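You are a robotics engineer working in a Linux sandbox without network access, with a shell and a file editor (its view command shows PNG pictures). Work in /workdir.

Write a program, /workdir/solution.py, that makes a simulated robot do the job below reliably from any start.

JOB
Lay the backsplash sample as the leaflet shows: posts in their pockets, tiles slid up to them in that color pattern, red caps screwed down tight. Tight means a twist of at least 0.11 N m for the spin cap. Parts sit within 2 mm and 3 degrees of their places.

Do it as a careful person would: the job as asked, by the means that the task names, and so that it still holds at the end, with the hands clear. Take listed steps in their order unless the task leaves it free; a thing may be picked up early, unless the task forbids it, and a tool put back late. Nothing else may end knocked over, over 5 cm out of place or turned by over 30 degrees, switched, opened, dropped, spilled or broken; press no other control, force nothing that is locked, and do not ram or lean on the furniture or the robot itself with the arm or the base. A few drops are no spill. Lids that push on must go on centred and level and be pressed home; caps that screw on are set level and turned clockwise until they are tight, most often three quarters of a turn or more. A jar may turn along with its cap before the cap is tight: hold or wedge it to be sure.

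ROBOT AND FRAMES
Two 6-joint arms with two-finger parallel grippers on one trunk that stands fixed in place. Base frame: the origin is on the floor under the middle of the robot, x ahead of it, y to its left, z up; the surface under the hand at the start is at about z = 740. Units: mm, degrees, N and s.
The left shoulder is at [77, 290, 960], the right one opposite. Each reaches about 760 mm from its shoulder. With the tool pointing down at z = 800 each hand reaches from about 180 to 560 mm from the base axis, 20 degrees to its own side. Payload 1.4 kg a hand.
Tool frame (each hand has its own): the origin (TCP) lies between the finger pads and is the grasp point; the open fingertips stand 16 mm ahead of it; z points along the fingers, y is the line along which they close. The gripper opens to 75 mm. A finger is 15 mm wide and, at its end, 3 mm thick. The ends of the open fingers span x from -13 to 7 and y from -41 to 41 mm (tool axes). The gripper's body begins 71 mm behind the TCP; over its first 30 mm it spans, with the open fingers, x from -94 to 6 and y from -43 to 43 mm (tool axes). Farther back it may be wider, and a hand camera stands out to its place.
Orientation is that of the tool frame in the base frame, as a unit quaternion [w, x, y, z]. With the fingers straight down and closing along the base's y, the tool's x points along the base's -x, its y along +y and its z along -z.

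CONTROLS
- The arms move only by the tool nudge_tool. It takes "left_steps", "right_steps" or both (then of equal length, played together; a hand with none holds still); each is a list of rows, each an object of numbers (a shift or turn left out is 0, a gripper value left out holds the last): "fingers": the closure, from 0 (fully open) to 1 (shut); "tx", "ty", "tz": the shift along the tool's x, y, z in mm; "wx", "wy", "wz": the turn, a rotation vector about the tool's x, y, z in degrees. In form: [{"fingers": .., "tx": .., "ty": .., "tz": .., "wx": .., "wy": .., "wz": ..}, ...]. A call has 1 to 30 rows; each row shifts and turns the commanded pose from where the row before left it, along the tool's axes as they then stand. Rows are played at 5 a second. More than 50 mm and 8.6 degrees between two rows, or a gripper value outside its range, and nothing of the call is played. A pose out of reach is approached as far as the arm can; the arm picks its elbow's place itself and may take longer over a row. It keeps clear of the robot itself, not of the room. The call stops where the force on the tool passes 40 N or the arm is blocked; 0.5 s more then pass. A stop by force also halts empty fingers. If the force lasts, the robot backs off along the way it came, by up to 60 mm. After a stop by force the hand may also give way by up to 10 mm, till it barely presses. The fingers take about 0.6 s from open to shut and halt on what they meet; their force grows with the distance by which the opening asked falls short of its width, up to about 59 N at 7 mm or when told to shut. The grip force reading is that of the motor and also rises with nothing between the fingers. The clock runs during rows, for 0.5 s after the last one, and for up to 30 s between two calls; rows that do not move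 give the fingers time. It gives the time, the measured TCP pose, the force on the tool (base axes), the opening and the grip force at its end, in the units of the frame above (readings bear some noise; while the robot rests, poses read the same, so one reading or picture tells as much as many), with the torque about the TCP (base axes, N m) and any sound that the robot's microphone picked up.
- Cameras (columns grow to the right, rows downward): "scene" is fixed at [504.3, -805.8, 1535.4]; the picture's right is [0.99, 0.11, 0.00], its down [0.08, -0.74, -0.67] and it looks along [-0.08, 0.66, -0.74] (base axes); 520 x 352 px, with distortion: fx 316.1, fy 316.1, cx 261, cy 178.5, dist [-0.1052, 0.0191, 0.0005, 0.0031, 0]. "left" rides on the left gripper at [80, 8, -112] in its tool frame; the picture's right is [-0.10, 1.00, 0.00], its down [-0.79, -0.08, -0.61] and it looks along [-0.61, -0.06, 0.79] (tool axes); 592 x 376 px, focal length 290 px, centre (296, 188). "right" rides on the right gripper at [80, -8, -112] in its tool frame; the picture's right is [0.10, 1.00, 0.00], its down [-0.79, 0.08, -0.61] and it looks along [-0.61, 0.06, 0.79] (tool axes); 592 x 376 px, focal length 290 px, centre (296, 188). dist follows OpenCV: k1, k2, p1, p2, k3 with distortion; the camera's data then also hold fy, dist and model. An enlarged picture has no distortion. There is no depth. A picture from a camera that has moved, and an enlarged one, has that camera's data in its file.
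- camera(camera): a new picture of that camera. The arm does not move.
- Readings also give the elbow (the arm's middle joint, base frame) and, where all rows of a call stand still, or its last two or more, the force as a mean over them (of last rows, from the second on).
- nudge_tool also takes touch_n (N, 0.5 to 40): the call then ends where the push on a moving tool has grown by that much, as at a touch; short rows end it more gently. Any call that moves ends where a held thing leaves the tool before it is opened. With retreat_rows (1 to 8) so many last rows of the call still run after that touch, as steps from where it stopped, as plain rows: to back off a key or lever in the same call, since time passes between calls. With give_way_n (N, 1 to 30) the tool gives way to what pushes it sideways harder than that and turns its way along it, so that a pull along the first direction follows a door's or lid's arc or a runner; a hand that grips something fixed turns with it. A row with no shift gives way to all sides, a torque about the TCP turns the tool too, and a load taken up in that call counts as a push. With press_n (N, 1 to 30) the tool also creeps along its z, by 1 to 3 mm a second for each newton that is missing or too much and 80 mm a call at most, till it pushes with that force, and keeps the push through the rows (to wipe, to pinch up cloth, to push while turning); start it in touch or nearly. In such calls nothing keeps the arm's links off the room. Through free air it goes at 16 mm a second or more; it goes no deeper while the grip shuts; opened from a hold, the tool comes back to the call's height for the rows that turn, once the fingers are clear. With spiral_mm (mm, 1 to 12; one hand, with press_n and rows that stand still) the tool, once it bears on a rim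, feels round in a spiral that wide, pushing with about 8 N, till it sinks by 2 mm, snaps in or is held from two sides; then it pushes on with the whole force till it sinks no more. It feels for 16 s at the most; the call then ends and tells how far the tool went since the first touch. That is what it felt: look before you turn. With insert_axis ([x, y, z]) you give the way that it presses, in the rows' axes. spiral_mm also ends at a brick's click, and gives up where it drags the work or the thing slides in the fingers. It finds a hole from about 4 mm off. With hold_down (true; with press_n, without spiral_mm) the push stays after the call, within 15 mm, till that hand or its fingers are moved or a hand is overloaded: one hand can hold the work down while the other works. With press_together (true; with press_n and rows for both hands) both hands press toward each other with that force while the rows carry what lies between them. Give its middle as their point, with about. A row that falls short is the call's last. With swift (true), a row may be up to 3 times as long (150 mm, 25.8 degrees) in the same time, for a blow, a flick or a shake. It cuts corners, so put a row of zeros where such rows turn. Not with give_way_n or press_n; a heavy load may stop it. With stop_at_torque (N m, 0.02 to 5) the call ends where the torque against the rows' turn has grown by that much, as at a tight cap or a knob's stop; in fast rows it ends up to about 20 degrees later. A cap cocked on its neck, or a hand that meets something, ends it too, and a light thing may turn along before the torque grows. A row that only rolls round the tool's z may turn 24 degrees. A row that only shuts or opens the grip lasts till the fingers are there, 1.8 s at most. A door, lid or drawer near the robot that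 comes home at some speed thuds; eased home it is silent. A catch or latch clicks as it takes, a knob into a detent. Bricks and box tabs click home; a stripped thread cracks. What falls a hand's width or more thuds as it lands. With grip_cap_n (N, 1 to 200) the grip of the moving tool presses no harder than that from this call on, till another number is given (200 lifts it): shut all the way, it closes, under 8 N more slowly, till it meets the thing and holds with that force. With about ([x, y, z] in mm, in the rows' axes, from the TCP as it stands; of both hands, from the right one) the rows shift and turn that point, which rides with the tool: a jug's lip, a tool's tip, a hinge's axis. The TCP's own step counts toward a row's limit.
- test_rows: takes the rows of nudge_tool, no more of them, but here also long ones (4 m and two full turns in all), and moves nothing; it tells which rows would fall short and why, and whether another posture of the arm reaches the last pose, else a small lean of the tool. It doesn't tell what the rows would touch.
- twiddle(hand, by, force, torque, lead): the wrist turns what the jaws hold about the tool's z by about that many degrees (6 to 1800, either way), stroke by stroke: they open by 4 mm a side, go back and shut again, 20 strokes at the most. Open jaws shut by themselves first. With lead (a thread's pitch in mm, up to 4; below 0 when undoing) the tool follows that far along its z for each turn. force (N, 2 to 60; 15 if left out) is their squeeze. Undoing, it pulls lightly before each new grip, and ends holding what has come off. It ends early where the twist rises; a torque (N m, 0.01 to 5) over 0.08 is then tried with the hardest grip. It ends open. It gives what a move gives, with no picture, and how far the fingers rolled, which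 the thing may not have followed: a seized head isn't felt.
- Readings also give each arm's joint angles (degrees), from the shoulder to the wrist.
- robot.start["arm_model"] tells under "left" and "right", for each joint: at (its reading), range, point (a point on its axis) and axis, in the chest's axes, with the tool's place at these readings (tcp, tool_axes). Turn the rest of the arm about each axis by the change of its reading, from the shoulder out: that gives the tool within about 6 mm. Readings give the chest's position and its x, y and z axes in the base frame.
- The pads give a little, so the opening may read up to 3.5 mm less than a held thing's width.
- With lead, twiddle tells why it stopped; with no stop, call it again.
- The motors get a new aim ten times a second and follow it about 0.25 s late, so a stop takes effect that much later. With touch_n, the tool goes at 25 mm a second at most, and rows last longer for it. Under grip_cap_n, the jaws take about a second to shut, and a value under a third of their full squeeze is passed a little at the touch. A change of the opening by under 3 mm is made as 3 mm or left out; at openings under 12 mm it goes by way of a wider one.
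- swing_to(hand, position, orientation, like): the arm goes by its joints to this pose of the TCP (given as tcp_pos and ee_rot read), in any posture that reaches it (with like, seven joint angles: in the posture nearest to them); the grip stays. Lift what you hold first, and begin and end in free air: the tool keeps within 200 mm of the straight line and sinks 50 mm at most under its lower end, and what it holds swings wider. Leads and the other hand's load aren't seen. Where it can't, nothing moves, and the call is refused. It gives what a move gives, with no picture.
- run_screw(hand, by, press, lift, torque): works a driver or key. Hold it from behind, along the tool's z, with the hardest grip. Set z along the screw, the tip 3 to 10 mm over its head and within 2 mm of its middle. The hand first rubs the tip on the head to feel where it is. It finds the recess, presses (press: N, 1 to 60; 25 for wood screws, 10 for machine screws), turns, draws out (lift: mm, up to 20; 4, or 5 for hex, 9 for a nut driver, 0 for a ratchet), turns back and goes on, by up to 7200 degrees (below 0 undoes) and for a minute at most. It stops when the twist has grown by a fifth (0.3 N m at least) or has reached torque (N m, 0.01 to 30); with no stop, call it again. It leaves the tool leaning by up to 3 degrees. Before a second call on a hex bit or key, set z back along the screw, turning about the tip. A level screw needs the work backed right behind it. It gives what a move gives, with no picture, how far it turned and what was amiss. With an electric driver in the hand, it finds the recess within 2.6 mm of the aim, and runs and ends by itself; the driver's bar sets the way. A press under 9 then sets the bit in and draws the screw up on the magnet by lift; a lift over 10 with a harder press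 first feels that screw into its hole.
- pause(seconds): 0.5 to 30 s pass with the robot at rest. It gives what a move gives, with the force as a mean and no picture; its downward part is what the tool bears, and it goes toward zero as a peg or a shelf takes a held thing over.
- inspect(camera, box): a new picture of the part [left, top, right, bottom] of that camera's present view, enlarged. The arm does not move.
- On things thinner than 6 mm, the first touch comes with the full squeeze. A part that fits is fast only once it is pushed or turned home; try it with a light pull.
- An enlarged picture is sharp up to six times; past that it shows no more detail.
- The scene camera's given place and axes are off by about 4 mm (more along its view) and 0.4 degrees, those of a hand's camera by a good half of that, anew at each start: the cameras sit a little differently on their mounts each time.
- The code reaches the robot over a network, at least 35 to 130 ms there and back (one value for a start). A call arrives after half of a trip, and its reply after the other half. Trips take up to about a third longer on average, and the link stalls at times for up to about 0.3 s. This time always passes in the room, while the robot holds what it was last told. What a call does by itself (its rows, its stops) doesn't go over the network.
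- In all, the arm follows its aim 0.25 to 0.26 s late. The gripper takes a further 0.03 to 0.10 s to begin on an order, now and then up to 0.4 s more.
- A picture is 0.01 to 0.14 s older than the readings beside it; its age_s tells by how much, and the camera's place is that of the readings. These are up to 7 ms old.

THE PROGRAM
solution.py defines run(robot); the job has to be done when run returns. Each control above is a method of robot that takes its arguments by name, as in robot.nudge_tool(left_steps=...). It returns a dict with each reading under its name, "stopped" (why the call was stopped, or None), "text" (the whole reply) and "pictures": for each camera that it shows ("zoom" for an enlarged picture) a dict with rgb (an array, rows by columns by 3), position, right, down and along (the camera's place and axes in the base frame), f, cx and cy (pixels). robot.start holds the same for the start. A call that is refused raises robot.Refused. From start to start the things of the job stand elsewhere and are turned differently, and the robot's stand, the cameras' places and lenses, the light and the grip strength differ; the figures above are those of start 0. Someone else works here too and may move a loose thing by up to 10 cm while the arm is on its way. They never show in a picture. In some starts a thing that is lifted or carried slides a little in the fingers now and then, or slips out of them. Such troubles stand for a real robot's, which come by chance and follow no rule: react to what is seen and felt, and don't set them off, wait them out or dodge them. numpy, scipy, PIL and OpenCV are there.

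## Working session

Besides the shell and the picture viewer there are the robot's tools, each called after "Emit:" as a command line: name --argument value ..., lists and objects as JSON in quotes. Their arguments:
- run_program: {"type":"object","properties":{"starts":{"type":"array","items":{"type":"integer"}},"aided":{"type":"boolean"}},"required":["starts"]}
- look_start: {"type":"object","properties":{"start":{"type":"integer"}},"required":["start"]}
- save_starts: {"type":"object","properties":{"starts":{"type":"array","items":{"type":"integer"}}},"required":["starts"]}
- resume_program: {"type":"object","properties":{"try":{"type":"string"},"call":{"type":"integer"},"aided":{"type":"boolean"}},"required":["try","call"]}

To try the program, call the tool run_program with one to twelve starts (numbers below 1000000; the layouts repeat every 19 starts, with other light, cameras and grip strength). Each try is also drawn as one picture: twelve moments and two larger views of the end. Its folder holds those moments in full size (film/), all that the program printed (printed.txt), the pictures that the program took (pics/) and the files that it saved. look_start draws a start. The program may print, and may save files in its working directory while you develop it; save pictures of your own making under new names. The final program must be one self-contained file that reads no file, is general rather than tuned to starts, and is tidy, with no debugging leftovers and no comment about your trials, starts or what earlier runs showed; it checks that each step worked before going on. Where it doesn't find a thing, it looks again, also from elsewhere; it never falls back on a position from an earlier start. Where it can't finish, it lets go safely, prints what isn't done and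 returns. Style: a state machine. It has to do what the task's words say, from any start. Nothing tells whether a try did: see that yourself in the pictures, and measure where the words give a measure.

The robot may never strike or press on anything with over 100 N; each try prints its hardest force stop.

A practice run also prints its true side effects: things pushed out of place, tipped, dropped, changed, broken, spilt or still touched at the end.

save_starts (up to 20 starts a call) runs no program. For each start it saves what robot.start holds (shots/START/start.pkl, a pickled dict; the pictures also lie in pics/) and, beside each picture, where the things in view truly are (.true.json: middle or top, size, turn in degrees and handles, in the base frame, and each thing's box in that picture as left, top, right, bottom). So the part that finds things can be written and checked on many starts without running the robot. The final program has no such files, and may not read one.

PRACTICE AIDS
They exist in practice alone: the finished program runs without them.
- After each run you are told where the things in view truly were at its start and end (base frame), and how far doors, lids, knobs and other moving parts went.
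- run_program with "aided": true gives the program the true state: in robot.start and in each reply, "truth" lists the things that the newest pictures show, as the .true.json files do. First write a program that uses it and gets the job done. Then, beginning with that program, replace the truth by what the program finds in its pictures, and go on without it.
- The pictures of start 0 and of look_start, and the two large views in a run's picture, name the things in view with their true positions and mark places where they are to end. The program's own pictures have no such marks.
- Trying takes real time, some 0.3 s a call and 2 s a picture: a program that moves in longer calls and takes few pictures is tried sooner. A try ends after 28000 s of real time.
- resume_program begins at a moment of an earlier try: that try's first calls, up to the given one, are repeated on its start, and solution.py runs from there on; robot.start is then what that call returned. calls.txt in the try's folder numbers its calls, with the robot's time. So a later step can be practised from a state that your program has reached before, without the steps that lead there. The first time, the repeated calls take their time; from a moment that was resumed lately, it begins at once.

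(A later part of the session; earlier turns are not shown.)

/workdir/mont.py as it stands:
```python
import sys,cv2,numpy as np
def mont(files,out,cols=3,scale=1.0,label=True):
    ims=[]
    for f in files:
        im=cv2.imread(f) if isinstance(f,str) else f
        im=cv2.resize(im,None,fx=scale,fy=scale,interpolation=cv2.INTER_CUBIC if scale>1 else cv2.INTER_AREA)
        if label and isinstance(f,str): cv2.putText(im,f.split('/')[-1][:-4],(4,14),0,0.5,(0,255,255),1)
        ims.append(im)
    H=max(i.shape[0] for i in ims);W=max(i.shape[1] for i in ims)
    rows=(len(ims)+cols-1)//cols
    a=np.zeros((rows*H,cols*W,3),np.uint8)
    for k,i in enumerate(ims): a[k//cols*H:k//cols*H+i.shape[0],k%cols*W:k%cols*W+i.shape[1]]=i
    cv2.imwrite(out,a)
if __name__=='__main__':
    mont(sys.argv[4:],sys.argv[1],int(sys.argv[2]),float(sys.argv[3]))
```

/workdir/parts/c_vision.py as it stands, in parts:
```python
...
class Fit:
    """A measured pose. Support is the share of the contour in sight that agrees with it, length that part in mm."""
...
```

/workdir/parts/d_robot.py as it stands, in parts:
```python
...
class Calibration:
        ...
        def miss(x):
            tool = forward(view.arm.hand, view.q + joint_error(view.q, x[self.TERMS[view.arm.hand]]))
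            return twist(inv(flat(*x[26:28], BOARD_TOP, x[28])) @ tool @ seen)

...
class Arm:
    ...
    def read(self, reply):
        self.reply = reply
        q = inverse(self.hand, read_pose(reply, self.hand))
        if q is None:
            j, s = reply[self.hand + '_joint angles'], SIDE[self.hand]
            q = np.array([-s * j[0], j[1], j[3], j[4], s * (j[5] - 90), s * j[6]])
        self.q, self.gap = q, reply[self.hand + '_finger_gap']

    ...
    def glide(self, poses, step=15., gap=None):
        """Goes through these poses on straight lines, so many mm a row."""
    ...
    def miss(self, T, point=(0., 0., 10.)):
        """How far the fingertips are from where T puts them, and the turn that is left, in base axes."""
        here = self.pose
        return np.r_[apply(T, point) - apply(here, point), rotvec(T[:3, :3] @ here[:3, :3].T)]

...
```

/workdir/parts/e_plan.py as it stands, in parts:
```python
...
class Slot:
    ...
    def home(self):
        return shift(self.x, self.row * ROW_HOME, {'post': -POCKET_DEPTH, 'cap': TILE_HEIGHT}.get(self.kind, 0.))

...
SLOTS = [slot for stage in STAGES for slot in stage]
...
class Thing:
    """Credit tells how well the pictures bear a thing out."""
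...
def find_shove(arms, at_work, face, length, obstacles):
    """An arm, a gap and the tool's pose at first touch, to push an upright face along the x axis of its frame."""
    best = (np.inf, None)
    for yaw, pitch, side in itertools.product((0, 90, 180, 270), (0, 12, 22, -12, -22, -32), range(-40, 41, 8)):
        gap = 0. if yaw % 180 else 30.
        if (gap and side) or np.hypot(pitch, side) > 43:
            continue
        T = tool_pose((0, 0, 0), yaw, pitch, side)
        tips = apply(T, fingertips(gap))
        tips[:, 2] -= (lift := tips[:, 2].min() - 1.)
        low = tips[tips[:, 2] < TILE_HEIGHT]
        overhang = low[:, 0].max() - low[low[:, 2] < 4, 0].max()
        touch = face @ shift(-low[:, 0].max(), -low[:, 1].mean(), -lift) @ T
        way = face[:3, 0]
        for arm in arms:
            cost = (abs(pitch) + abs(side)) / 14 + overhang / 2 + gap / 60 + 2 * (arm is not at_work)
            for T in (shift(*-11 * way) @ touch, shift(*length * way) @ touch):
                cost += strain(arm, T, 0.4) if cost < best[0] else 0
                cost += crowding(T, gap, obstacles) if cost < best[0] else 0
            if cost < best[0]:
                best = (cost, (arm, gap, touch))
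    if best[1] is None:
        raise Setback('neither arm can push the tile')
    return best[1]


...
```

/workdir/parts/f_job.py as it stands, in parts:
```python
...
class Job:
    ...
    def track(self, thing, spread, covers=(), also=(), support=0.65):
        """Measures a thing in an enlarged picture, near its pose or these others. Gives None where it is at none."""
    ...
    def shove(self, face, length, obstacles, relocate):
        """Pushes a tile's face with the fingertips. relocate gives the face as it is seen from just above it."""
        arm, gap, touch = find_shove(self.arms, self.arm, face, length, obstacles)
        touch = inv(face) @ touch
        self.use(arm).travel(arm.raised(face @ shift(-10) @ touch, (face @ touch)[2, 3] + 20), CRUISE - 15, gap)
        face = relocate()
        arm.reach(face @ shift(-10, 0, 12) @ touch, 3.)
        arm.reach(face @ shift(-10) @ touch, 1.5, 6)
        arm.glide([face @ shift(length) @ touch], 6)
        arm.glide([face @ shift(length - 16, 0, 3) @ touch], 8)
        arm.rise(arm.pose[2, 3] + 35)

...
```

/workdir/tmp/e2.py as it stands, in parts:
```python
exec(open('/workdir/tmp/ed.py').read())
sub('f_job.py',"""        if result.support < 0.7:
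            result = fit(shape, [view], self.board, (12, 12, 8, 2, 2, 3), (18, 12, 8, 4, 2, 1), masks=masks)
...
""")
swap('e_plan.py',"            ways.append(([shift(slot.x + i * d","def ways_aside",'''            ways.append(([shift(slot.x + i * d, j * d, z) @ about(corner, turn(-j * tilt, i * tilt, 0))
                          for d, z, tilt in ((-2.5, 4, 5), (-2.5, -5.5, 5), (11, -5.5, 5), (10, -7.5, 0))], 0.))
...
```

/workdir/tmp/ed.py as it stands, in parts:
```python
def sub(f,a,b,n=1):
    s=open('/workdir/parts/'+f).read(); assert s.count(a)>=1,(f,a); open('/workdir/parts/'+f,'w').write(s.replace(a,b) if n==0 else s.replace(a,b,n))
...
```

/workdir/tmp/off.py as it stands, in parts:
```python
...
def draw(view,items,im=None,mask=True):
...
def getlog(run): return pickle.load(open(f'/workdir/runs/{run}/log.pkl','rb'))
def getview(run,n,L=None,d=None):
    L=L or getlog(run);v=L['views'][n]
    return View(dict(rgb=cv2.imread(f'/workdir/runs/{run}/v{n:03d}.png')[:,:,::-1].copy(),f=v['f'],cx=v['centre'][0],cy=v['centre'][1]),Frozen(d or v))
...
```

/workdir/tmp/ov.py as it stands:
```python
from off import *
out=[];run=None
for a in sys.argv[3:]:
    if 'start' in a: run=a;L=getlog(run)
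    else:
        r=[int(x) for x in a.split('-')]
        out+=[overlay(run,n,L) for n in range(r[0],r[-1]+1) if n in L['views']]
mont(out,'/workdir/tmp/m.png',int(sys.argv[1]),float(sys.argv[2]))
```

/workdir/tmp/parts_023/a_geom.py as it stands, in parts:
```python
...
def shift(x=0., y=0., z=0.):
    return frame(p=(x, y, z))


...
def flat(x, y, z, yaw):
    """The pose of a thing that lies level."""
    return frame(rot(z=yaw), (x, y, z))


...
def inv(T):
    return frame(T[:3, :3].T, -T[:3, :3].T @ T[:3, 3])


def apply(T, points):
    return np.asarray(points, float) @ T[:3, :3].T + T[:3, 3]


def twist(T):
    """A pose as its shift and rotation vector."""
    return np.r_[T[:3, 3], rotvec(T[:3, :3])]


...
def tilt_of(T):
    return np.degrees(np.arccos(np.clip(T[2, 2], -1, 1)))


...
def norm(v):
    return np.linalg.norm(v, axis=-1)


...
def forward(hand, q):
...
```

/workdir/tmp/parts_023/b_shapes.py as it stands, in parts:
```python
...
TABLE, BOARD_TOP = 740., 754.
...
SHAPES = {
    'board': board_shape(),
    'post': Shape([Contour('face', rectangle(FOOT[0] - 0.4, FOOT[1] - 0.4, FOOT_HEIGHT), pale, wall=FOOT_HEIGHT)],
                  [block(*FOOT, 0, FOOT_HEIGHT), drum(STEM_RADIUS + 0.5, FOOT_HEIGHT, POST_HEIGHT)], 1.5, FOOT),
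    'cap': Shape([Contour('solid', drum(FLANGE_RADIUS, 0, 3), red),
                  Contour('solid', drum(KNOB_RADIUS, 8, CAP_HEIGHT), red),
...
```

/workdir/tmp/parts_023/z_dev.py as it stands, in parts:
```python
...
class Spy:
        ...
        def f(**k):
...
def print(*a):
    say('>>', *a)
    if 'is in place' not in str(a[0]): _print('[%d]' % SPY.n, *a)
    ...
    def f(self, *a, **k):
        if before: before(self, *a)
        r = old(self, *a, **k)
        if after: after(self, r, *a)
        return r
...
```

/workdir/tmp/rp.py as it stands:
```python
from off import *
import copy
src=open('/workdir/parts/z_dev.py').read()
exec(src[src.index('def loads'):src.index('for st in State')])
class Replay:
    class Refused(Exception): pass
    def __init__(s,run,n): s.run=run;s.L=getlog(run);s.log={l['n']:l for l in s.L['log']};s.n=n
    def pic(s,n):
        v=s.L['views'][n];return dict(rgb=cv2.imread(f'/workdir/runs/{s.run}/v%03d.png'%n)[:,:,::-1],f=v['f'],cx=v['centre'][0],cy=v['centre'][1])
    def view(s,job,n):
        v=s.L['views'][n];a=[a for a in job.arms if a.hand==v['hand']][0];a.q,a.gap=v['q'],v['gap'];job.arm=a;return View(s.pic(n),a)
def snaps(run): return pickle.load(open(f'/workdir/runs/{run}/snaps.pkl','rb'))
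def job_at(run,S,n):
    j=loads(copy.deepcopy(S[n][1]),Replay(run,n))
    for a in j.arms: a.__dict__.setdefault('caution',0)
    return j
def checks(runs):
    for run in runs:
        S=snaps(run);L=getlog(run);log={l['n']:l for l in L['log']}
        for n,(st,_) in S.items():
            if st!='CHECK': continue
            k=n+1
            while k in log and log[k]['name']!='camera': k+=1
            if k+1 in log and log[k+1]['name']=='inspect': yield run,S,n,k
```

```bash
cd /workdir/tmp; cat > t32.py <<'EOF'
from off import *
# relative errors between the tiles at the end, with the board's pose refitted within its rounding
for run in sorted(os.listdir('/workdir/runs')):
    if run[:3] not in ('022','023'): continue
    L=getlog(run);l=L['log'][-1]['r']
    if 'truth' not in l: continue
    T=l['truth'];b=[t for t in T if 'backer' in t['name']][0];B=flat(*b['centre'][:2],BOARD_TOP,b['yaw']);E={}
    if run.endswith('39'): print(b,[t for t in T if 'green' in t['name']])
    for t in T:
        k={'leveling post':'post','spin cap':'cap'}.get(t['name'],t['name'])
        if k not in SHAPES: continue
        p=apply(inv(B),t['centre']);s=min((s for s in SLOTS if s.kind==k),key=lambda s:norm(s.home[:2,3]-p[:2]));E[s]=p[:2]-s.home[:2,3]
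    print(run,' '.join('%5.1f,%4.1f'%tuple(E[s]) if s in E and norm(E[s])<9 else '     -    ' for s in SLOTS))
EOF
python3 t32.py
```

```text
022_start20  -0.3,-0.7   0.4,-0.3   1.1,-0.6   0.6, 0.6   1.1, 0.4  -0.2,-0.9   0.5,-1.9      -       0.4,-0.3
022_start22      -      -0.4, 0.1      -          -          -          -          -          -          -    
022_start24  -0.6,-0.3   1.6, 0.4  -0.1, 0.3   0.2,-0.1      -          -          -          -          -    
022_start26  -0.1, 0.4  -1.1, 0.4  -0.3, 1.5  -1.1, 0.5  -0.7, 0.9  -0.1, 0.9   0.6,-0.1      -          -    
022_start27  -0.5, 0.3   0.3,-1.3   0.5, 0.4   0.5,-0.0  -1.1, 0.8  -1.0,-0.1   0.2,-1.1  -0.5, 0.3   0.3,-1.3
022_start30  -0.6, 0.0  -0.4, 1.0  -0.6,-0.4  -0.4, 2.6  -0.4, 0.4      -       0.4, 1.4      -          -    
022_start32  -0.8, 0.6  -0.2,-0.7   0.3, 0.4  -0.1,-0.0  -0.9, 1.3      -       0.5, 0.4      -          -    
022_start33      -      -0.3, 0.0      -          -          -          -          -          -          -    
{'name': 'tile backer board', 'centre': [384.0, -96.0, 749.0], 'size': [370.0, 200.0, 18.0], 'yaw': -98.0, 'tilt': 0, 'foot_top_z': [740.0, 758.0]} [{'name': 'green long tile', 'centre': [356.0, -92.0, 758.0], 'size': [150.0, 50.0, 8.0], 'yaw': 82.0, 'tilt': 0, 'foot_top_z': [754.0, 762.0]}, {'name': 'green long tile', 'centre': [421.0, -24.0, 758.0], 'size': [150.0, 50.0, 8.0], 'yaw': -98.0, 'tilt': 0, 'foot_top_z': [754.0, 762.0]}]
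023_start39   0.7,-0.5   0.4,-0.3  -0.0, 0.2   0.6, 0.6   0.3,-0.8  -0.1,-1.9   0.3,-0.9   0.7,-0.5   0.4,-0.3
023_start41   0.4,-0.1   0.7, 1.0  -0.3, 0.9   0.8, 0.9  -0.1,-1.0   0.9,-0.1   0.9, 1.0   0.4,-0.1   0.7, 1.0
023_start45   1.1,-0.4   0.1,-0.4  -0.1, 0.5   1.0,-0.1  -0.5,-0.0   0.2,-1.1  -0.2,-1.3   1.1,-0.4   0.1,-0.4
023_start47  -0.0,-0.0   1.0,-0.1   0.9, 1.6   0.7,-0.3   0.2, 0.2   0.2,-0.8   0.2,-0.7  -0.0,-0.0   1.0,-0.1
023_start48  -0.6,-0.7   0.6,-0.3   0.8,-1.1   0.1,-0.7   0.1,-0.6   0.5,-0.6      -          -          -    
023_start52   0.2,-1.0   0.8, 1.0  -0.3,-0.3   0.1, 0.6   0.0,-0.6  -0.4,-0.6   0.2, 0.4   0.2,-1.0   0.8, 1.0
023_start53  -0.3, 0.7  -0.7,-0.5   0.4, 0.4   0.9,-0.9  -0.0, 1.1   0.3, 0.1   0.9, 0.1      -          -    
023_start55  -0.5,-0.0   0.4, 1.0   0.3, 0.0   0.3, 0.9   0.3, 0.2   0.1, 0.1  -0.2, 1.0  -0.5,-0.0   0.4, 1.0
```

```bash
cd /workdir/tmp; grep -h MEASURE ../runs/023_start39/log.txt ../runs/023_start47/log.txt | cut -c1-120; grep -E 'MEASURE|SCREW' ../runs/023_start39/log.txt | tail -8
```

```text
[61 79s]  MEASURE left post [-0.4 -0.9 -0.6 -0.9  1.8 -0.5]
[89 119s]  MEASURE right post [-0.7 -0.3 -0.  -0.1 -1.7 -0. ]
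[119 163s]  MEASURE rear left green long tile [ 0.5 23.1 -0.2  1.  -0.2  0.1]
[132 180s]  MEASURE rear left green long tile [-0.3 -0.4 -0.  -0.3  0.1  0. ]
[184 249s]  MEASURE rear right white long tile [-0.5 23.8 -0.5  0.3 -0.1  0.4]
[197 266s]  MEASURE rear right white long tile [-0.4 -0.3 -0.2 -0.1  0.1  0. ]
[238 317s]  MEASURE front right blue half tile [ -0.2 -23.9  -2.    0.   -0.2  -0.4]
[252 336s]  MEASURE front right blue half tile [ 0.2 -7.8 -0.3  0.2 -1.6  0. ]
[266 351s]  MEASURE front right blue half tile [ 0.1 -7.9 -0.5 -0.1 -1.5  0.1]
[280 366s]  MEASURE front right blue half tile [ 0.2 -6.9 -0.5 -0.4 -1.6  0.1]
[294 381s]  MEASURE front right blue half tile [-0.3 -7.1 -0.9 -0.5 -1.7  0.1]
[308 396s]  MEASURE front right blue half tile [ 0.  -4.9 -0.7 -0.2 -1.8  0.8]
[321 410s]  MEASURE front right blue half tile [-0.3 -4.9 -0.6  0.2 -1.7  0.7]
[336 426s]  MEASURE front right blue half tile [-0.3 -5.  -0.9 -0.5 -1.8  0.9]
[349 440s]  MEASURE front right blue half tile [-0.5 -5.1 -0.9 -0.5 -1.9  0.8]
[363 455s]  MEASURE front right blue half tile [-0.4 -0.7  0.1 -0.9 -3.   0.7]
[391 498s]  MEASURE front left white half tile [  0.4 -21.9  -0.9   1.   -0.1   0. ]
[405 516s]  MEASURE front left white half tile [-0.1  0.6 -0.2 -0.4 -0.7  0.1]
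[443 564s]  MEASURE front middle green long tile [ -0.4 -22.   -0.6   0.6  -0.1   0.5]
[458 583s]  MEASURE front middle green long tile [ 2.2 -2.2  6.7 -0.7 -2.8  0.9]
[472 598s]  MEASURE front middle green long tile [ 1.4 -1.4  4.7 -0.6 -1.7  0.6]
[503 639s]  MEASURE left cap [ 0.5 -0.1 10.1  2.   0.8  0.7]
[579 783s]  MEASURE left cap [-0.3  0.4  1.3  2.2  0.9  0.5]
[607 819s]  MEASURE right cap [-0.3 -0.6 10.7  1.8 -1.5  0.6]
[682 966s]  MEASURE right cap [-0.5 -0.2  1.2 -1.1  1.9 -0.2]
[51 70s]  MEASURE left post [-1.2  0.1 -0.6  0.1 -0.2 -0.1]
[87 126s]  MEASURE right post [-0.3  0.1 -1.2 -0.5  0.4  0.3]
[146 201s]  MEASURE rear left green long tile [ 0.3 23.6 -0.8  0.3  0.1  0.5]
[160 220s]  MEASURE rear left green long tile [-0.2 -0.3 -0.3 -0.3  0.3 -0. ]
[248 344s]  MEASURE rear right white long tile [-0.5 22.9 -0.7  0.1 -0.1 -0.6]
[262 363s]  MEASURE rear right white long tile [ 0.4  1.7 -0.1 -0.3  0.1 -0.6]
[274 378s]  MEASURE rear right white long tile [ 0.1 -0.5 -0.4 -0.1  0.2  0.2]
[299 420s]  MEASURE front right blue half tile [ -0.3 -21.2  -1.4   0.2  -0.6  -0.1]
[314 438s]  MEASURE front right blue half tile [-1.6  1.1 -2.3  0.9 -0.5 -0.2]
[403 557s]  MEASURE front left white half tile [  2.5 -18.4   0.9   0.5  -3.3  -0.5]
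[433 598s]  MEASURE front left white half tile [ -0.1 -20.3  -2.3  -0.8  -0.    0.1]
[446 615s]  MEASURE front left white half tile [ 0.5  0.6 -0.5 -0.5  0.7 -0.2]
[496 687s]  MEASURE front middle green long tile [  0.1 -22.   -0.5   0.1  -0.3   0. ]
[508 703s]  MEASURE front middle green long tile [-0.1  0.2  1.4  1.5 -0.1 -0. ]
[535 740s]  MEASURE left cap [-0.6 -0.1  9.5  0.7 -0.5 -0.6]
[622 898s]  MEASURE left cap [-0.2  0.2  0.2  1.3 -0.1  0.5]
[650 933s]  MEASURE right cap [ 0.8 -0.7  9.6  1.2  0.2 -0.5]
[742 1099s]  MEASURE right cap [ 0.7 -0.2  0.7  0.9  0.8 -1.2]
[458 583s]  MEASURE front middle green long tile [ 2.2 -2.2  6.7 -0.7 -2.8  0.9]
[472 598s]  MEASURE front middle green long tile [ 1.4 -1.4  4.7 -0.6 -1.7  0.6]
[503 639s]  MEASURE left cap [ 0.5 -0.1 10.1  2.   0.8  0.7]
[503 639s] SCREW left
[579 783s]  MEASURE left cap [-0.3  0.4  1.3  2.2  0.9  0.5]
[607 819s]  MEASURE right cap [-0.3 -0.6 10.7  1.8 -1.5  0.6]
[607 819s] SCREW right
[682 966s]  MEASURE right cap [-0.5 -0.2  1.2 -1.1  1.9 -0.2]
```

```bash
cd /workdir/tmp; awk -F'[][ ]' '$2>=238 && $2<=280 || $2>=349 && $2<=363 || $2>=443 && $2<=472' ../runs/023_start39/log.txt | cut -c1-170; cat f6.py; python3 f6.py 023_start39 238 268; python3 ov.py 3 0.8 023_start39 241 251-252 265-266 457-458 471-472
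```

```text
[238 317s]  track blue ha [-0.2 -1.9 -2.   0.  -0.2 -0.4] s0.94 l201 s0.70 l135 s0.72 l138 s0.94 l201
[238 317s]  MEASURE front right blue half tile [ -0.2 -23.9  -2.    0.   -0.2  -0.4]
[238 317s] SLIDE right
[238 317s]  shove right 0.00 tilt 0.00
[241 323s]  board [ 0.4  0.2 -1.2 -0.1 -0.1  0.1] s1.00 l184
[248 333s] CHECK right
[251 336s]  board [ 0.6  0.2 -0.5  0.2 -0.2 -0.1] s0.96 l304
[252 336s]  track blue ha [ 0.2 -7.8 -0.3  0.2 -1.6  0. ] s0.58 l108 s0.58 l108 s0.93 l192 s0.23 l54
[252 336s]  MEASURE front right blue half tile [ 0.2 -7.8 -0.3  0.2 -1.6  0. ]
[252 336s] SLIDE right
[252 336s]  shove right 0.00 tilt 0.00
[255 339s]  board [ 0.3 -0.1 -1.1  0.  -0.1  0.1] s1.00 l184
[262 348s] CHECK right
[265 351s]  board [ 0.3  0.4 -0.3  0.1 -0.2 -0.1] s0.96 l268
[266 351s]  track blue ha [ 0.1 -7.9 -0.5 -0.1 -1.5  0.1] s0.55 l102 s0.55 l102 s0.90 l186 s0.29 l63
[266 351s]  MEASURE front right blue half tile [ 0.1 -7.9 -0.5 -0.1 -1.5  0.1]
[266 351s] SLIDE right
[266 351s]  shove right 0.00 tilt 0.00
[269 354s]  board [ 0.2  0.2 -1.4  0.  -0.1 -0. ] s1.00 l216
[276 363s] CHECK right
[279 366s]  board [ 0.4  0.4 -0.1  0.1 -0.1 -0. ] s0.96 l264
[280 366s]  track blue ha [ 0.2 -6.9 -0.5 -0.4 -1.6  0.1] s0.56 l105 s0.56 l105 s0.91 l189 s0.24 l57
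[280 366s]  MEASURE front right blue half tile [ 0.2 -6.9 -0.5 -0.4 -1.6  0.1]
[280 366s] SLIDE right
[280 366s]  shove right 0.00 tilt 0.00
[349 440s]  track blue ha [-0.5 -5.1 -0.9 -0.5 -1.9  0.8] s0.70 l132 s0.70 l132 s0.93 l189 s0.26 l57
[349 440s]  MEASURE front right blue half tile [-0.5 -5.1 -0.9 -0.5 -1.9  0.8]
[349 440s] SLIDE right
[349 440s]  shove right 0.00 tilt 0.00
[352 443s]  board [-1.1 -0.3 -0.7 -0.2 -0.1  0.2] s1.00 l168
[359 452s] CHECK right
[362 455s]  board [ 0.2 -0.2  0.3 -0.4 -0.   0.1] s0.96 l268
[363 455s]  track blue ha [-0.4 -0.7  0.1 -0.9 -3.   0.7] s0.95 l177 s0.95 l177 s0.34 l72 s0.24 l57
[363 455s]  MEASURE front right blue half tile [-0.4 -0.7  0.1 -0.9 -3.   0.7]
[363 455s] >> The front right blue half tile is in place.
[363 455s] route front left white half tile from [ 457.3 -532.4  755.2] cost 0.00 right grip [-0.8  0.  17.7] pitch 0 
[363 455s] APPROACH right
[443 564s]  track green l [-0.4  0.  -0.6  0.6 -0.1  0.5] s0.97 l333 s0.47 l132 s0.46 l132 s0.97 l333
[443 564s]  MEASURE front middle green long tile [ -0.4 -22.   -0.6   0.6  -0.1   0.5]
[443 564s] SLIDE right
[443 564s]  shove right 0.00 tilt 0.00
[446 570s]  board [ 0.9 -1.3 -0.1  0.1  0.2 -0.2] s1.00 l124
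[454 580s] CHECK right
[457 583s]  board [ 1.1 -0.   0.6 -0.4  0.1 -0.2] s0.91 l236
[458 583s]  track green l [ 2.2 -2.2  6.7 -0.7 -2.8  0.9] s0.84 l258 s0.84 l258 s0.83 l255 s0.17 l63
[458 583s]  MEASURE front middle green long tile [ 2.2 -2.2  6.7 -0.7 -2.8  0.9]
[458 583s] SLIDE right
[458 583s]  shove right 0.00 tilt 0.00
[461 586s]  board [ 0.9 -1.4  0.1 -0.1  0.1 -0.1] s1.00 l144
[468 595s] CHECK right
[471 598s]  board [ 0.8 -0.   0.9  0.   0.2 -0.2] s1.00 l180
[472 598s]  track green l [ 1.4 -1.4  4.7 -0.6 -1.7  0.6] s0.87 l267 s0.87 l267 s0.17 l54 s0.22 l87
[472 598s]  MEASURE front middle green long tile [ 1.4 -1.4  4.7 -0.6 -1.7  0.6]
[472 598s] >> The front middle green long tile is in place.
[472 598s] route left cap from [256.5 225.  746.7] cost 0.00 left grip [-1.5  0.  26. ] pitch 0 
[472 598s] APPROACH right
from off import *
np.set_printoptions(precision=1,suppress=True,linewidth=220)
run=sys.argv[1];L=getlog(run);a,b=map(int,sys.argv[2:4])
for m in L['moves']:
    if a<=m['n']<=b:
        r=[l for l in L['log'] if l['n']==m['n']][0];h=m['hand']
        T=forward(h,m['q']);print(m['n'],int(m['learn']),'rows',len(r['args'][h+'_steps']),'tcp',T[:3,3],'q',m['q'][1:4],'dq',(m['q']-m['q0'])[:4],'cmd-q',(m['cmd']-m['q'])[:4],'miss',m['miss'][:3],'F',r['r'][h+'_wrist_force'])
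242 1 rows 2 tcp [ 271.2 -198.5  778.5] q [ 17.8 135.4  27.5] dq [-0.2  1.6  0.6 -2.2] cmd-q [-0.2  0.6  0.2 -0.4] miss [2.8 1.3 1.3] F [0.0, -0.6, 1.3]
243 1 rows 2 tcp [ 275.5 -196.3  781.5] q [ 17.2 135.   27.6] dq [-0.1 -0.5 -0.4  0. ] cmd-q [ 0.  -0.6 -0.3 -0.5] miss [-1.5 -0.9 -1.8] F [-0.3, -0.1, -2.0]
244 1 rows 4 tcp [ 271.5 -198.   768. ] q [ 19.6 136.2  24.4] dq [ 0.2  2.4  1.3 -3.1] cmd-q [-0.2  1.  -0.  -0.4] miss [ 2.4  0.8 -0.2] F [-0.1, 0.4, 5.8]
245 1 rows 2 tcp [ 272.5 -198.4  768.2] q [ 20.  135.7  25. ] dq [-0.3  0.4 -0.6  0.6] cmd-q [-0.2  0.8 -0.5 -1. ] miss [ 1.5  1.2 -0.4] F [-2.0, 0.7, 3.0]
246 1 rows 9 tcp [ 299.7 -204.7  768.3] q [ 25.7 126.8  31.7] dq [-5.   5.7 -8.8  6.7] cmd-q [-0.7  0.6 -0.6 -3.7] miss [18.6  0.9 -0.4] F [-3.6, 0.4, 4.7]
247 1 rows 3 tcp [ 301.4 -200.8  771.6] q [ 22.8 129.8  27.8] dq [ 1.3 -2.9  3.  -3.9] cmd-q [ 0.3 -0.8  0.6 -1. ] miss [ 0.8 -0.5 -0.8] F [1.1, 0.1, -0.1]
248 1 rows 4 tcp [ 302.9 -200.1  806.5] q [ 16.8 127.5  35.6] dq [-0.1 -6.  -2.3  7.8] cmd-q [ 0.  -0.7 -0.7  0.6] miss [-1.5 -0.7 -0.1] F [-0.4, -1.4, -2.9]
256 1 rows 2 tcp [ 288.6 -201.1  779. ] q [ 19.8 132.1  28.7] dq [ 0.1  1.6  0.1 -1.6] cmd-q [ 0.5  0.6  0.6 -0.7] miss [1.4 1.5 0.6] F [0.3, -1.1, 1.6]
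257 1 rows 3 tcp [ 287.6 -201.   768. ] q [ 22.  132.5  26.4] dq [ 0.4  2.2  0.5 -2.3] cmd-q [ 0.1  0.6  0.8 -1.3] miss [ 2.3  1.4 -0.4] F [-0.2, -0.1, 3.4]
258 1 rows 2 tcp [ 288.3 -201.3  768.1] q [ 21.4 133.3  25.4] dq [-0.3 -0.6  0.7 -1. ] cmd-q [ 0.  -0.6  0.1 -0.6] miss [ 1.6  1.7 -0.5] F [2.7, 1.0, -0.9]
259 1 rows 2 tcp [ 287.8 -200.8  767.8] q [ 21.6 133.2  25.5] dq [ 0.3  0.2 -0.1  0.1] cmd-q [ 0.2  1.1 -0.8 -0.5] miss [ 2.1  1.2 -0.2] F [-1.9, -2.5, 2.4]
260 1 rows 6 tcp [ 301.1 -205.   768.2] q [ 25.3 127.3  30.8] dq [-3.   3.7 -5.8  5.3] cmd-q [-0.6  0.9 -0.7 -3.3] miss [16.8  1.1 -0.4] F [-3.7, 0.7, 4.0]
261 1 rows 3 tcp [ 301. -200.  772.] q [ 22.1 130.7  26.8] dq [ 1.6 -3.2  3.3 -4. ] cmd-q [ 0.1 -0.2  0.1 -0.4] miss [ 0.8 -1.4 -1.4] F [2.1, 0.6, -0.2]
262 1 rows 4 tcp [ 301.9 -199.7  807.8] q [ 15.6 128.7  34.6] dq [-0.1 -6.5 -2.   7.8] cmd-q [ 0.1 -0.2 -0.9  0.5] miss [-0.9 -0.3 -1. ] F [-1.7, -0.3, -1.9]
```

View /workdir/tmp/m.png

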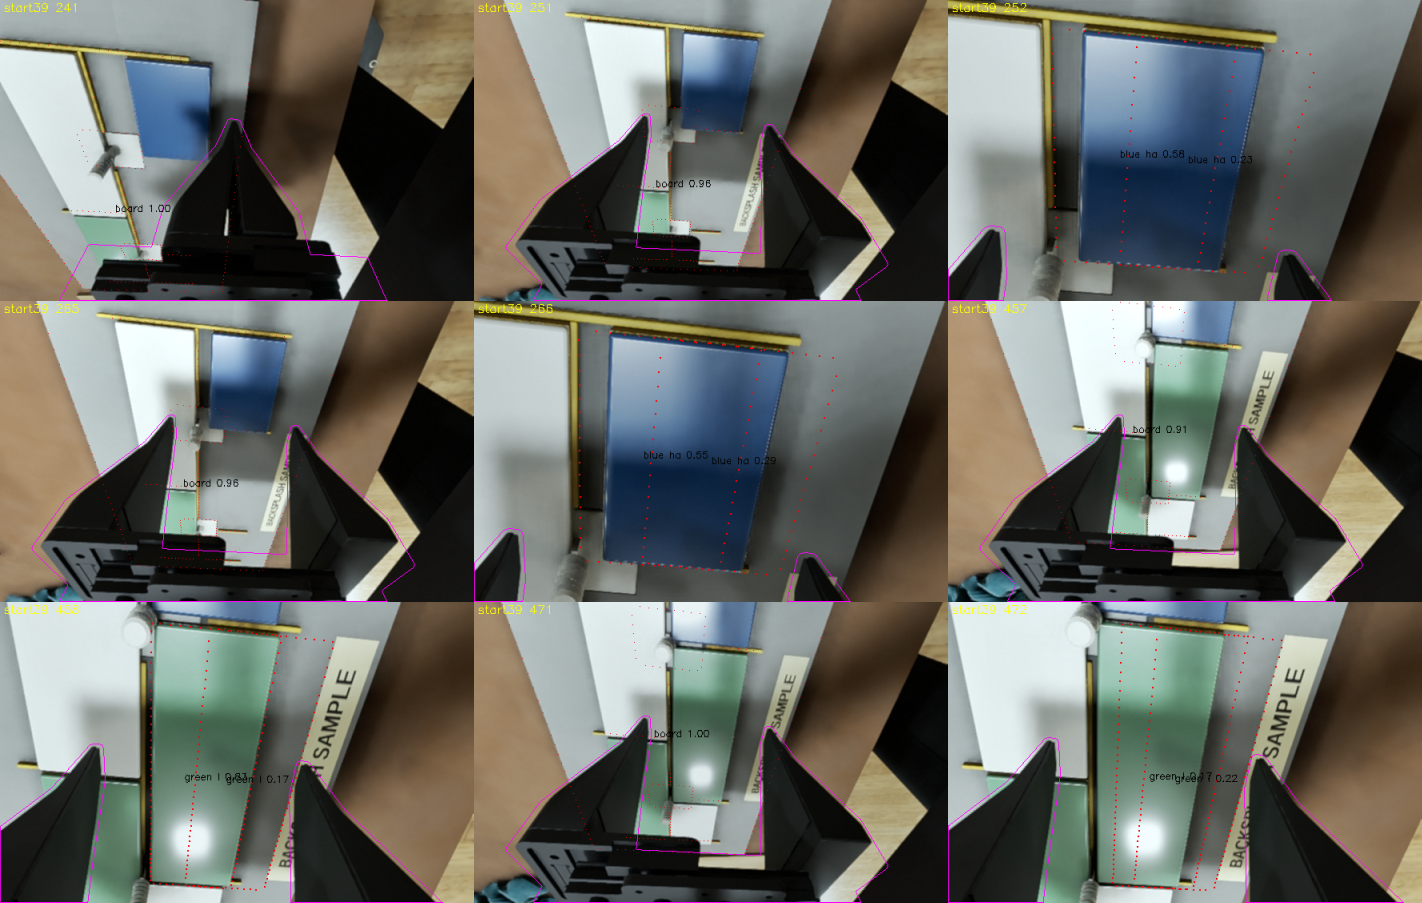

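```bash
cd /workdir/tmp; cat > t33.py <<'EOF'
from rp import *
import re
np.set_printoptions(precision=1,suppress=True,linewidth=220)
for run in sorted(os.listdir('/workdir/runs')):
    if run[:3] not in ('023',): continue
    L=getlog(run);S=snaps(run);log={l['n']:l for l in L['log']};txt=open(f'/workdir/runs/{run}/log.txt').read()
    B=[(l['n'],*t['centre'][:2],t['yaw']) for l in L['log'] for t in l['r'].get('truth',[]) if 'backer' in t['name']]
    print(run,sorted(set(b[1:] for b in B)))
    ns=sorted(S)
    for n in ns:
        if S[n][0]!='SLIDE': continue
        e=min(k for k in ns if k>n);M=[m for m in L['moves'] if n<m['n']<=e]
        if len(M)<4: continue
        m=M[-3];h=m['hand'];T0,T1=forward(h,m['q0']),forward(h,m['q']);d=(forward(h,m['cmd'])[:3,3]-T0[:3,3]);d[2]=0;d/=norm(d)
        F=np.array(log[m['n']]['r'][h+'_wrist_force'])
        r=re.search(r'MEASURE (.*)',txt[txt.index('[%d '%e):])
        print('   ',n,'tilt %2.0f elbow %3.0f miss %4.1f z %4.1f F %4.1f Fz %4.1f'%(180-tilt_of(T0),m['q'][2],m['miss'][:3]@d,-m['miss'][2],-F@d,F[2]),r and r.group(1)[:60])
EOF
python3 t33.py
```

```text
023_start39 [(384.0, -97.0, -98.0), (384.0, -96.0, -98.0)]
    119 tilt 13 elbow  69 miss  7.7 z  2.4 F  4.2 Fz -0.1 rear left green long tile [-0.3 -0.4 -0.  -0.3  0.1  0. ]
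    184 tilt  3 elbow  98 miss  7.1 z  2.3 F  3.2 Fz -1.2 rear right white long tile [-0.4 -0.3 -0.2 -0.1  0.1  0. ]
    238 tilt  3 elbow 127 miss 18.3 z  0.4 F  3.6 Fz  4.7 front right blue half tile [ 0.2 -7.8 -0.3  0.2 -1.6  0. ]
    252 tilt  3 elbow 127 miss 16.6 z  0.4 F  3.8 Fz  4.0 front right blue half tile [ 0.1 -7.9 -0.5 -0.1 -1.5  0.1]
    266 tilt  3 elbow 127 miss 14.2 z  0.7 F  3.2 Fz  4.0 front right blue half tile [ 0.2 -6.9 -0.5 -0.4 -1.6  0.1]
    280 tilt  3 elbow 127 miss 15.6 z  0.2 F  3.4 Fz  4.1 front right blue half tile [-0.3 -7.1 -0.9 -0.5 -1.7  0.1]
    294 tilt  3 elbow 127 miss 12.6 z  0.0 F  4.0 Fz  3.5 front right blue half tile [ 0.  -4.9 -0.7 -0.2 -1.8  0.8]
    308 tilt  3 elbow 127 miss 13.7 z  0.1 F  4.1 Fz  3.4 front right blue half tile [-0.3 -4.9 -0.6  0.2 -1.7  0.7]
    321 tilt  3 elbow 127 miss 13.9 z  0.4 F  3.6 Fz  3.8 front right blue half tile [-0.3 -5.  -0.9 -0.5 -1.8  0.9]
    336 tilt  3 elbow 127 miss 12.8 z  0.2 F  3.6 Fz  3.2 front right blue half tile [-0.5 -5.1 -0.9 -0.5 -1.9  0.8]
    349 tilt  3 elbow 127 miss  8.4 z -0.3 F  3.5 Fz  1.8 front right blue half tile [-0.4 -0.7  0.1 -0.9 -3.   0.7]
    391 tilt  3 elbow  71 miss  6.4 z -0.1 F  3.3 Fz -0.1 front left white half tile [-0.1  0.6 -0.2 -0.4 -0.7  0.1]
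    443 tilt  3 elbow 105 miss 10.7 z  0.5 F  2.7 Fz  2.9 front middle green long tile [ 2.2 -2.2  6.7 -0.7 -2.8  0.9]
    458 tilt  3 elbow 105 miss  9.1 z  0.2 F  3.3 Fz  0.8 front middle green long tile [ 1.4 -1.4  4.7 -0.6 -1.7  0.6]
023_start41 [(317.0, -153.0, 99.0)]
    172 tilt  2 elbow 145 miss 28.0 z -0.9 F  4.7 Fz  5.6 rear left green long tile [ 0.4 12.8 -0.1  0.4 -0.5 -0.1]
    187 tilt  1 elbow 142 miss 19.1 z -0.1 F  4.0 Fz  3.0 rear left green long tile [-0.4  8.5  1.3  0.1  1.3 -0.3]
    201 tilt  2 elbow 142 miss 17.6 z -0.3 F  4.1 Fz  5.3 rear left green long tile [-0.4  7.8  1.3  0.3  1.3 -0.2]
    216 tilt  1 elbow 142 miss 18.2 z  0.1 F  3.3 Fz  5.2 rear left green long tile [-0.4  7.1  2.1  0.1  1.7 -0.2]
    234 tilt  2 elbow 142 miss 14.2 z -0.1 F  2.9 Fz  3.9 rear left green long tile [-0.7  5.8  2.3  0.3  1.7 -0.1]
    252 tilt  1 elbow 142 miss 17.0 z -0.2 F  4.3 Fz  4.6 rear left green long tile [-0.6  5.8  2.1  0.1  1.6 -0.1]
    270 tilt  1 elbow 142 miss 14.7 z -0.0 F  3.2 Fz  3.6 rear left green long tile [-0.5  5.9  1.9  0.1  1.6 -0.1]
    283 tilt  2 elbow 142 miss 12.2 z  0.1 F  4.2 Fz  4.1 rear left green long tile [-0.8  4.1  1.6  0.2  1.4  0.2]
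    297 tilt  2 elbow 142 miss  9.1 z -0.6 F  3.1 Fz  2.0 rear left green long tile [-1.2  0.2  1.4  0.   1.3 -0. ]
    339 tilt  3 elbow  82 miss  7.3 z  0.3 F  4.1 Fz  1.0 rear right white long tile [ 0.1  0.2 -0.4  0.2  0.1 -0.5]
    382 tilt  2 elbow  93 miss  7.6 z  1.0 F  5.1 Fz -2.5 front right blue half tile [ 0.6  0.4 -0.9 -0.6  1.7  0.1]
    434 tilt  2 elbow 120 miss  7.3 z  2.1 F  3.2 Fz -0.3 front left white half tile [-0.2  0.5 -0.5 -0.2 -0.4  0. ]
    486 tilt  2 elbow 112 miss  7.4 z  2.0 F  3.3 Fz -0.7 front middle green long tile [ 0.5  0.   1.6  0.8 -1.1 -0.2]
023_start45 [(500.0, -162.0, -101.0), (501.0, -162.0, -101.0)]
    181 tilt 26 elbow  75 miss  6.3 z  1.9 F  3.5 Fz -0.7 rear left green long tile [-0.7 -0.1 -1.4 -0.1  0.3  0.1]
    285 tilt  6 elbow  74 miss  8.1 z  0.9 F  5.0 Fz -1.2 rear right white long tile [ 0.2  0.1 -0.5 -0.4  0.1 -0.1]
    327 tilt  2 elbow  99 miss  7.7 z -0.3 F  0.6 Fz  0.5 front right blue half tile [-0.6  0.5 -0.4 -0.3 -1.5  0.1]
    372 tilt  7 elbow  54 miss  6.4 z -1.0 F  5.1 Fz  1.2 front left white half tile [ 0.7  0.7  0.5 -0.3 -1.5  0.2]
    410 tilt  1 elbow  80 miss  7.1 z  0.1 F  4.6 Fz  0.7 front middle green long tile [ 0.7  0.8  1.9 -0.2 -0.6  0.1]
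023_start47 [(540.0, -12.0, -84.0), (540.0, -11.0, -84.0)]
    146 tilt 35 elbow  68 miss  6.2 z  3.7 F  4.9 Fz -0.4 rear left green long tile [-0.2 -0.3 -0.3 -0.3  0.3 -0. ]
    248 tilt 32 elbow  74 miss  6.7 z  5.9 F  3.5 Fz -0.4 rear right white long tile [ 0.4  1.7 -0.1 -0.3  0.1 -0.6]
    262 tilt 23 elbow  60 miss  7.7 z  3.3 F  5.7 Fz -0.9 rear right white long tile [ 0.1 -0.5 -0.4 -0.1  0.2  0.2]
    299 tilt  3 elbow  61 miss  8.1 z -0.4 F  5.2 Fz  1.0 front right blue half tile [-1.6  1.1 -2.3  0.9 -0.5 -0.2]
    433 tilt  3 elbow  63 miss  7.2 z -0.3 F  5.5 Fz  0.7 front left white half tile [ 0.5  0.6 -0.5 -0.5  0.7 -0.2]
    496 tilt 15 elbow  67 miss  7.5 z -0.5 F  3.9 Fz  1.3 front middle green long tile [-0.1  0.2  1.4  1.5 -0.1 -0. ]
023_start48 [(545.0, -120.0, 91.0)]
    205 tilt  2 elbow  77 miss  8.0 z -1.0 F  5.1 Fz  1.4 rear left green long tile [ 0.2 -0.5  0.4 -0.7  0.7  0.1]
    287 tilt 23 elbow  57 miss  7.2 z -2.3 F  3.9 Fz  1.7 rear right white long tile [-0.  -0.2 -0.   0.1  0.1  0. ]
    353 tilt 18 elbow  72 miss  8.6 z  3.1 F  4.9 Fz  0.1 front left white half tile [ 0.1  0.3 -0.8 -0.3  0.   0. ]
    412 tilt 27 elbow  68 miss  7.0 z  3.9 F  4.2 Fz -0.3 front middle green long tile [ 0.1 -0.1 -0.3 -0.1  0.2 -0.3]
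023_start52 [(374.0, -35.0, 93.0)]
    135 tilt 17 elbow  53 miss  5.8 z -0.8 F  3.7 Fz  0.0 rear left green long tile [-0.3 -0.3 -0.1  0.1 -0.4  0.1]
    177 tilt  2 elbow  97 miss  6.4 z -0.9 F  3.9 Fz  0.5 rear right white long tile [ 0.7  0.2 -0.8 -0.3  0.1  0. ]
    242 tilt  2 elbow  85 miss  6.7 z  1.5 F  4.1 Fz -0.9 front right blue half tile [-0.4  0.5 -1.6  0.1 -1.3 -0.3]
    285 tilt  5 elbow  98 miss  7.8 z  1.9 F  4.1 Fz -0.8 front left white half tile [ 0.3  0.  -0.5  0.2  1.  -0.1]
    334 tilt  4 elbow  75 miss  9.3 z  0.6 F  5.1 Fz -0.5 front middle green long tile [-8.8 -0.8  5.9  1.6  3.   1.3]
    377 tilt  5 elbow  75 miss  7.5 z  1.2 F  3.9 Fz -0.3 front middle green long tile [-0.7  0.6  2.3  0.7 -0.4 -0.1]
023_start53 [(448.0, -131.0, 8.0)]
    135 tilt  8 elbow  56 miss  7.1 z -0.7 F  5.8 Fz  0.5 rear left green long tile [ 0.5 -0.2 -0.6 -0.1  0.1  0.1]
    178 tilt 34 elbow  54 miss  8.0 z -1.1 F  6.7 Fz  1.2 rear right white long tile [-0.5 -0.5 -0.1  0.  -0.1  0.2]
    312 tilt 20 elbow  65 miss  5.7 z -0.9 F  1.3 Fz  0.6 front right blue half tile [ 2.2  1.  -1.4 -0.1  1.  -0.9]
    349 tilt  2 elbow 113 miss  6.6 z -0.1 F  2.7 Fz  2.3 front left white half tile [-0.4  0.3 -0.3  0.1  1.2  0.2]
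    401 tilt  2 elbow  74 miss  5.7 z  1.3 F  1.9 Fz  0.6 front middle green long tile [ 0.5  0.3  1.3  0.4 -0.7  0. ]
023_start55 [(531.0, -48.0, -99.0)]
    161 tilt 35 elbow  70 miss  7.2 z  3.3 F  5.9 Fz -1.9 rear left green long tile [ 1.6  1.1 -2.  -0.5 -0.3 -0.2]
    247 tilt 19 elbow  69 miss  6.7 z  3.4 F  4.8 Fz -0.2 rear right white long tile [-0.1  0.4 -0.3 -0.1  0.1 -0.4]
    285 tilt  1 elbow  75 miss  7.7 z -0.6 F  4.5 Fz  1.9 front right blue half tile [-0.3  0.5 -0.3  0.4 -1.7 -0. ]
    374 tilt  9 elbow  66 miss  7.9 z -0.2 F  5.2 Fz  1.6 front left white half tile [-0.2  0.2 -0.5  0.2  0.7  0. ]
    443 tilt  8 elbow  51 miss  6.9 z  0.0 F  4.4 Fz  1.4 front middle green long tile [ 0.8  1.1  1.5 -0.2 -0.5  0.1]
```

```bash
cd /workdir; cat > tmp/e3.py <<'EOF'
exec(open('/workdir/tmp/ed.py').read())
sub('f_job.py',"""        arm.glide([face @ shift(length) @ touch], 6)
        arm.glide([face @ shift(length - 16, 0, 3) @ touch], 8)
""","""        for lift in (0., 2., 4., 6.):  # Fingertips that drag on the board stay behind, and are lifted.
            goal = face @ shift(length, 0, lift) @ touch
            arm.glide([goal], 6)
            if arm.miss(goal)[:3] @ face[:3, 0] < 8.5 or arm.reply[arm.hand + '_wrist_force'][2] < 2:
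                break
        arm.glide([face @ shift(length - 16, 0, lift + 3) @ touch], 8)
""")
sub('e_plan.py',"(lift := tips[:, 2].min() - 1.)","(lift := tips[:, 2].min() - max(2.5 - np.hypot(pitch, side) / 15, 0.5))")
EOF
python3 tmp/e3.py; cd tmp; cat > t34.py <<'EOF'
from rp import *
# post-slide measures with other priors
res={}
SP=[(3,5,2,3,3,3),(3,5,1,1,1,2),(3,5,.5,.5,.5,2),(3,5,.25,.3,.3,2)]
for run in sorted(os.listdir('/workdir/runs')):
    if run[:3] not in ('022','023'): continue
    L=getlog(run);S=snaps(run);ns=sorted(S)
    for _,_,n,k in checks([run]):
        j=job_at(run,S,n);slot=j.route.slot
        if not slot.row or not j.slides[slot]: continue
        Fb=[f for f in L['fits'] if f['kind']=='board' and f['views'][0]['n']==k][-1];B=Fb['res']['pose']
        Ft=[f for f in L['fits'] if f['views'][0]['n']==k+1];v=getview(run,k+1,L,Ft[0]['views'][0])
        j.arm.zoom=lambda *a:v
        tall=[Thing('post',B@shift(x,0,-3.5)) for x in(-76.4,76.4)]
        out=[]
        for sp in SP:
            p=j.track(Thing(slot.kind,B@slot.home),sp,tall,[B@shift(slot.x,slot.row*y) for y in (37.4,48.4)],.75)
            out.append(np.full(6,np.nan) if p is None else twist(inv(B@slot.home)@p)*[1,slot.row,1,1,1,1])
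        if not abs(out[0][1])>3: res.setdefault(slot.kind,[]).append(out)
for k,a in res.items():
    a=np.array(a);print(k,len(a))
    for i,sp in enumerate(SP): b=a[:,i];print('  ',sp,'none',np.isnan(b[:,0]).sum(),'x sd %.2f max %.1f'%(np.nanstd(b[:,0]),np.nanmax(abs(b[:,0]))),'y %.2f sd %.2f'%(np.nanmean(b[:,1]),np.nanstd(b[:,1])),np.sort(b[:,1])[[0,1,-3,-2,-1]],'z max %.1f'%np.nanmax(abs(b[:,2])))
EOF
time python3 t34.py
```

```text
green long tile 30
   (3, 5, 2, 3, 3, 3) none 2 x sd 4.58 max 21.3 y -0.11 sd 0.93 [-2.98 -1.12  2.04   nan   nan] z max 8.5
   (3, 5, 1, 1, 1, 2) none 1 x sd 4.43 max 20.1 y 0.05 sd 1.34 [-2.64 -1.12  1.77  5.76   nan] z max 8.2
   (3, 5, 0.5, 0.5, 0.5, 2) none 3 x sd 1.40 max 4.4 y 0.05 sd 1.43 [-2.16 -1.11   nan   nan   nan] z max 2.2
   (3, 5, 0.25, 0.3, 0.3, 2) none 9 x sd 0.35 max 0.7 y -0.14 sd 0.61 [-1.09 -0.69   nan   nan   nan] z max 0.6
white long tile 15
   (3, 5, 2, 3, 3, 3) none 0 x sd 0.34 max 0.8 y 0.10 sd 0.64 [-0.65 -0.48  0.95  1.03  1.68] z max 0.8
   (3, 5, 1, 1, 1, 2) none 0 x sd 0.35 max 0.8 y 0.10 sd 0.65 [-0.65 -0.53  0.96  1.04  1.69] z max 0.7
   (3, 5, 0.5, 0.5, 0.5, 2) none 0 x sd 0.37 max 0.8 y 0.10 sd 0.66 [-0.66 -0.61  0.98  1.04  1.69] z max 0.5
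   (3, 5, 0.25, 0.3, 0.3, 2) none 0 x sd 0.40 max 0.9 y 0.10 sd 0.66 [-0.68 -0.65  0.98  1.04  1.67] z max 0.3
blue half tile 12
   (3, 5, 2, 3, 3, 3) none 0 x sd 1.94 max 5.8 y -0.26 sd 0.74 [-1.37 -0.99  0.52  0.7   1.3 ] z max 3.7
   (3, 5, 1, 1, 1, 2) none 0 x sd 1.68 max 5.2 y -0.27 sd 0.74 [-1.3  -1.06  0.52  0.67  1.31] z max 3.0
   (3, 5, 0.5, 0.5, 0.5, 2) none 0 x sd 0.69 max 1.3 y -0.15 sd 0.77 [-1.   -0.88  0.56  1.06  1.62] z max 1.4
   (3, 5, 0.25, 0.3, 0.3, 2) none 4 x sd 0.69 max 1.1 y -0.35 sd 0.35 [-0.61 -0.56   nan   nan   nan] z max 0.6
white half tile 13
   (3, 5, 2, 3, 3, 3) none 0 x sd 1.25 max 4.5 y -0.51 sd 0.37 [-1.6  -0.71 -0.24 -0.2  -0.06] z max 1.8
   (3, 5, 1, 1, 1, 2) none 0 x sd 1.14 max 4.1 y -0.48 sd 0.29 [-1.23 -0.69 -0.25 -0.2  -0.06] z max 1.0
   (3, 5, 0.5, 0.5, 0.5, 2) none 0 x sd 0.57 max 1.6 y -0.44 sd 0.23 [-0.73 -0.73 -0.18 -0.13 -0.05] z max 1.2
   (3, 5, 0.25, 0.3, 0.3, 2) none 0 x sd 0.36 max 0.6 y -0.44 sd 0.22 [-0.78 -0.67 -0.26 -0.05 -0.04] z max 0.2
real	1m14.306s
user	1m12.693s
sys	0m0.968s
```

```bash
cd /workdir/tmp; cat > t35.py <<'EOF'
from rp import *
out=[]
for run in sorted(os.listdir('/workdir/runs')):
    if run[:3] not in ('022','023'): continue
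    L=getlog(run);S=snaps(run);ns=sorted(S)
    for _,_,n,k in checks([run]):
        j=job_at(run,S,n);slot=j.route.slot
        if not slot.row or not j.slides[slot]: continue
        Fb=[f for f in L['fits'] if f['kind']=='board' and f['views'][0]['n']==k][-1];B=Fb['res']['pose']
        Ft=[f for f in L['fits'] if f['views'][0]['n']==k+1];v=getview(run,k+1,L,Ft[0]['views'][0])
        j.arm.zoom=lambda *a:v
        tall=[Thing('post',B@shift(x,0,-3.5)) for x in(-76.4,76.4)]
        p=j.track(Thing(slot.kind,B@slot.home),(3,5,1,1,1,2),tall,[B@shift(slot.x,slot.row*y) for y in (37.4,48.4)],.75)
        e=None if p is None else twist(inv(B@slot.home)@p)
        if p is None or abs(e[0])>2.5 or abs(e[2])>2.5:
            print(run,k+1,slot,e);out.append(draw(v,[(slot.kind,Fit(B@slot.home if p is None else p,0,0,0))]));cv2.putText(out[-1],f'{run} {k+1}',(4,14),0,.5,(0,0,255),1)
mont(out,'m.png',3,.95)
EOF
python3 t35.py
```

```text
022_start24 166 rear left green long tile [-1.78  0.93  3.45 -0.17  1.94  0.45]
022_start24 291 rear left green long tile [ 4.84 20.29  3.38 -0.6   1.7  -0.17]
022_start26 188 rear left green long tile [ 3.94 -0.6   2.85  1.59 -0.58 -0.42]
022_start26 362 front right blue half tile [-1.79 -7.71 -4.02  0.52  1.26  0.05]
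022_start26 497 front middle green long tile [ 4.44  0.72  3.02 -0.21  1.65 -0.13]
022_start30 397 front middle green long tile [ 4.49 -7.31  2.19  0.05  1.84 -0.44]
022_start30 410 front middle green long tile [ 4.48 -6.9   2.68  0.27  1.61 -0.4 ]
022_start32 423 front middle green long tile [ 0.32 -5.79  2.85 -0.75 -0.51  0.07]
022_start32 503 front middle green long tile [  3.26 -23.09   2.54   0.25  -0.38  -0.06]
022_start32 536 front middle green long tile [  1.03 -23.71   2.61   0.07  -0.3    0.01]
022_start32 561 front middle green long tile [  1.31 -22.5    2.7    0.29  -0.28  -0.  ]
022_start32 618 front middle green long tile [  3.85 -22.56   2.45   0.6   -0.53   0.01]
022_start32 673 front middle green long tile [  2.62 -24.3    2.45  -0.    -0.16  -0.18]
022_start32 698 front middle green long tile [  2.92 -22.13   2.97   0.44  -0.5   -0.16]
022_start32 757 front middle green long tile [  1.25 -23.04   2.56   0.39  -0.36  -0.46]
022_start32 786 front middle green long tile [  2.99 -23.12   2.3    0.71  -0.22  -0.15]
023_start39 458 front middle green long tile [ 9.25 -1.77  8.19 -0.66  0.68  0.23]
023_start39 472 front middle green long tile [ 5.47 -1.23  5.82 -0.49  0.07  0.38]
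023_start41 230 rear left green long tile None
023_start41 248 rear left green long tile None
023_start41 297 rear left green long tile [-3.38  4.1   2.22  0.13  0.12  0.21]
023_start45 194 rear left green long tile [ 2.71 -0.62 -0.13 -0.73  1.23  0.51]
023_start48 366 front left white half tile [-4.11  1.23  1.01  0.85 -2.7   1.36]
023_start52 348 front middle green long tile [-20.06  -1.17   6.63   0.31   2.23   1.36]
023_start53 326 front right blue half tile [ 5.16  1.3  -3.02  0.17  2.17 -0.15]
```

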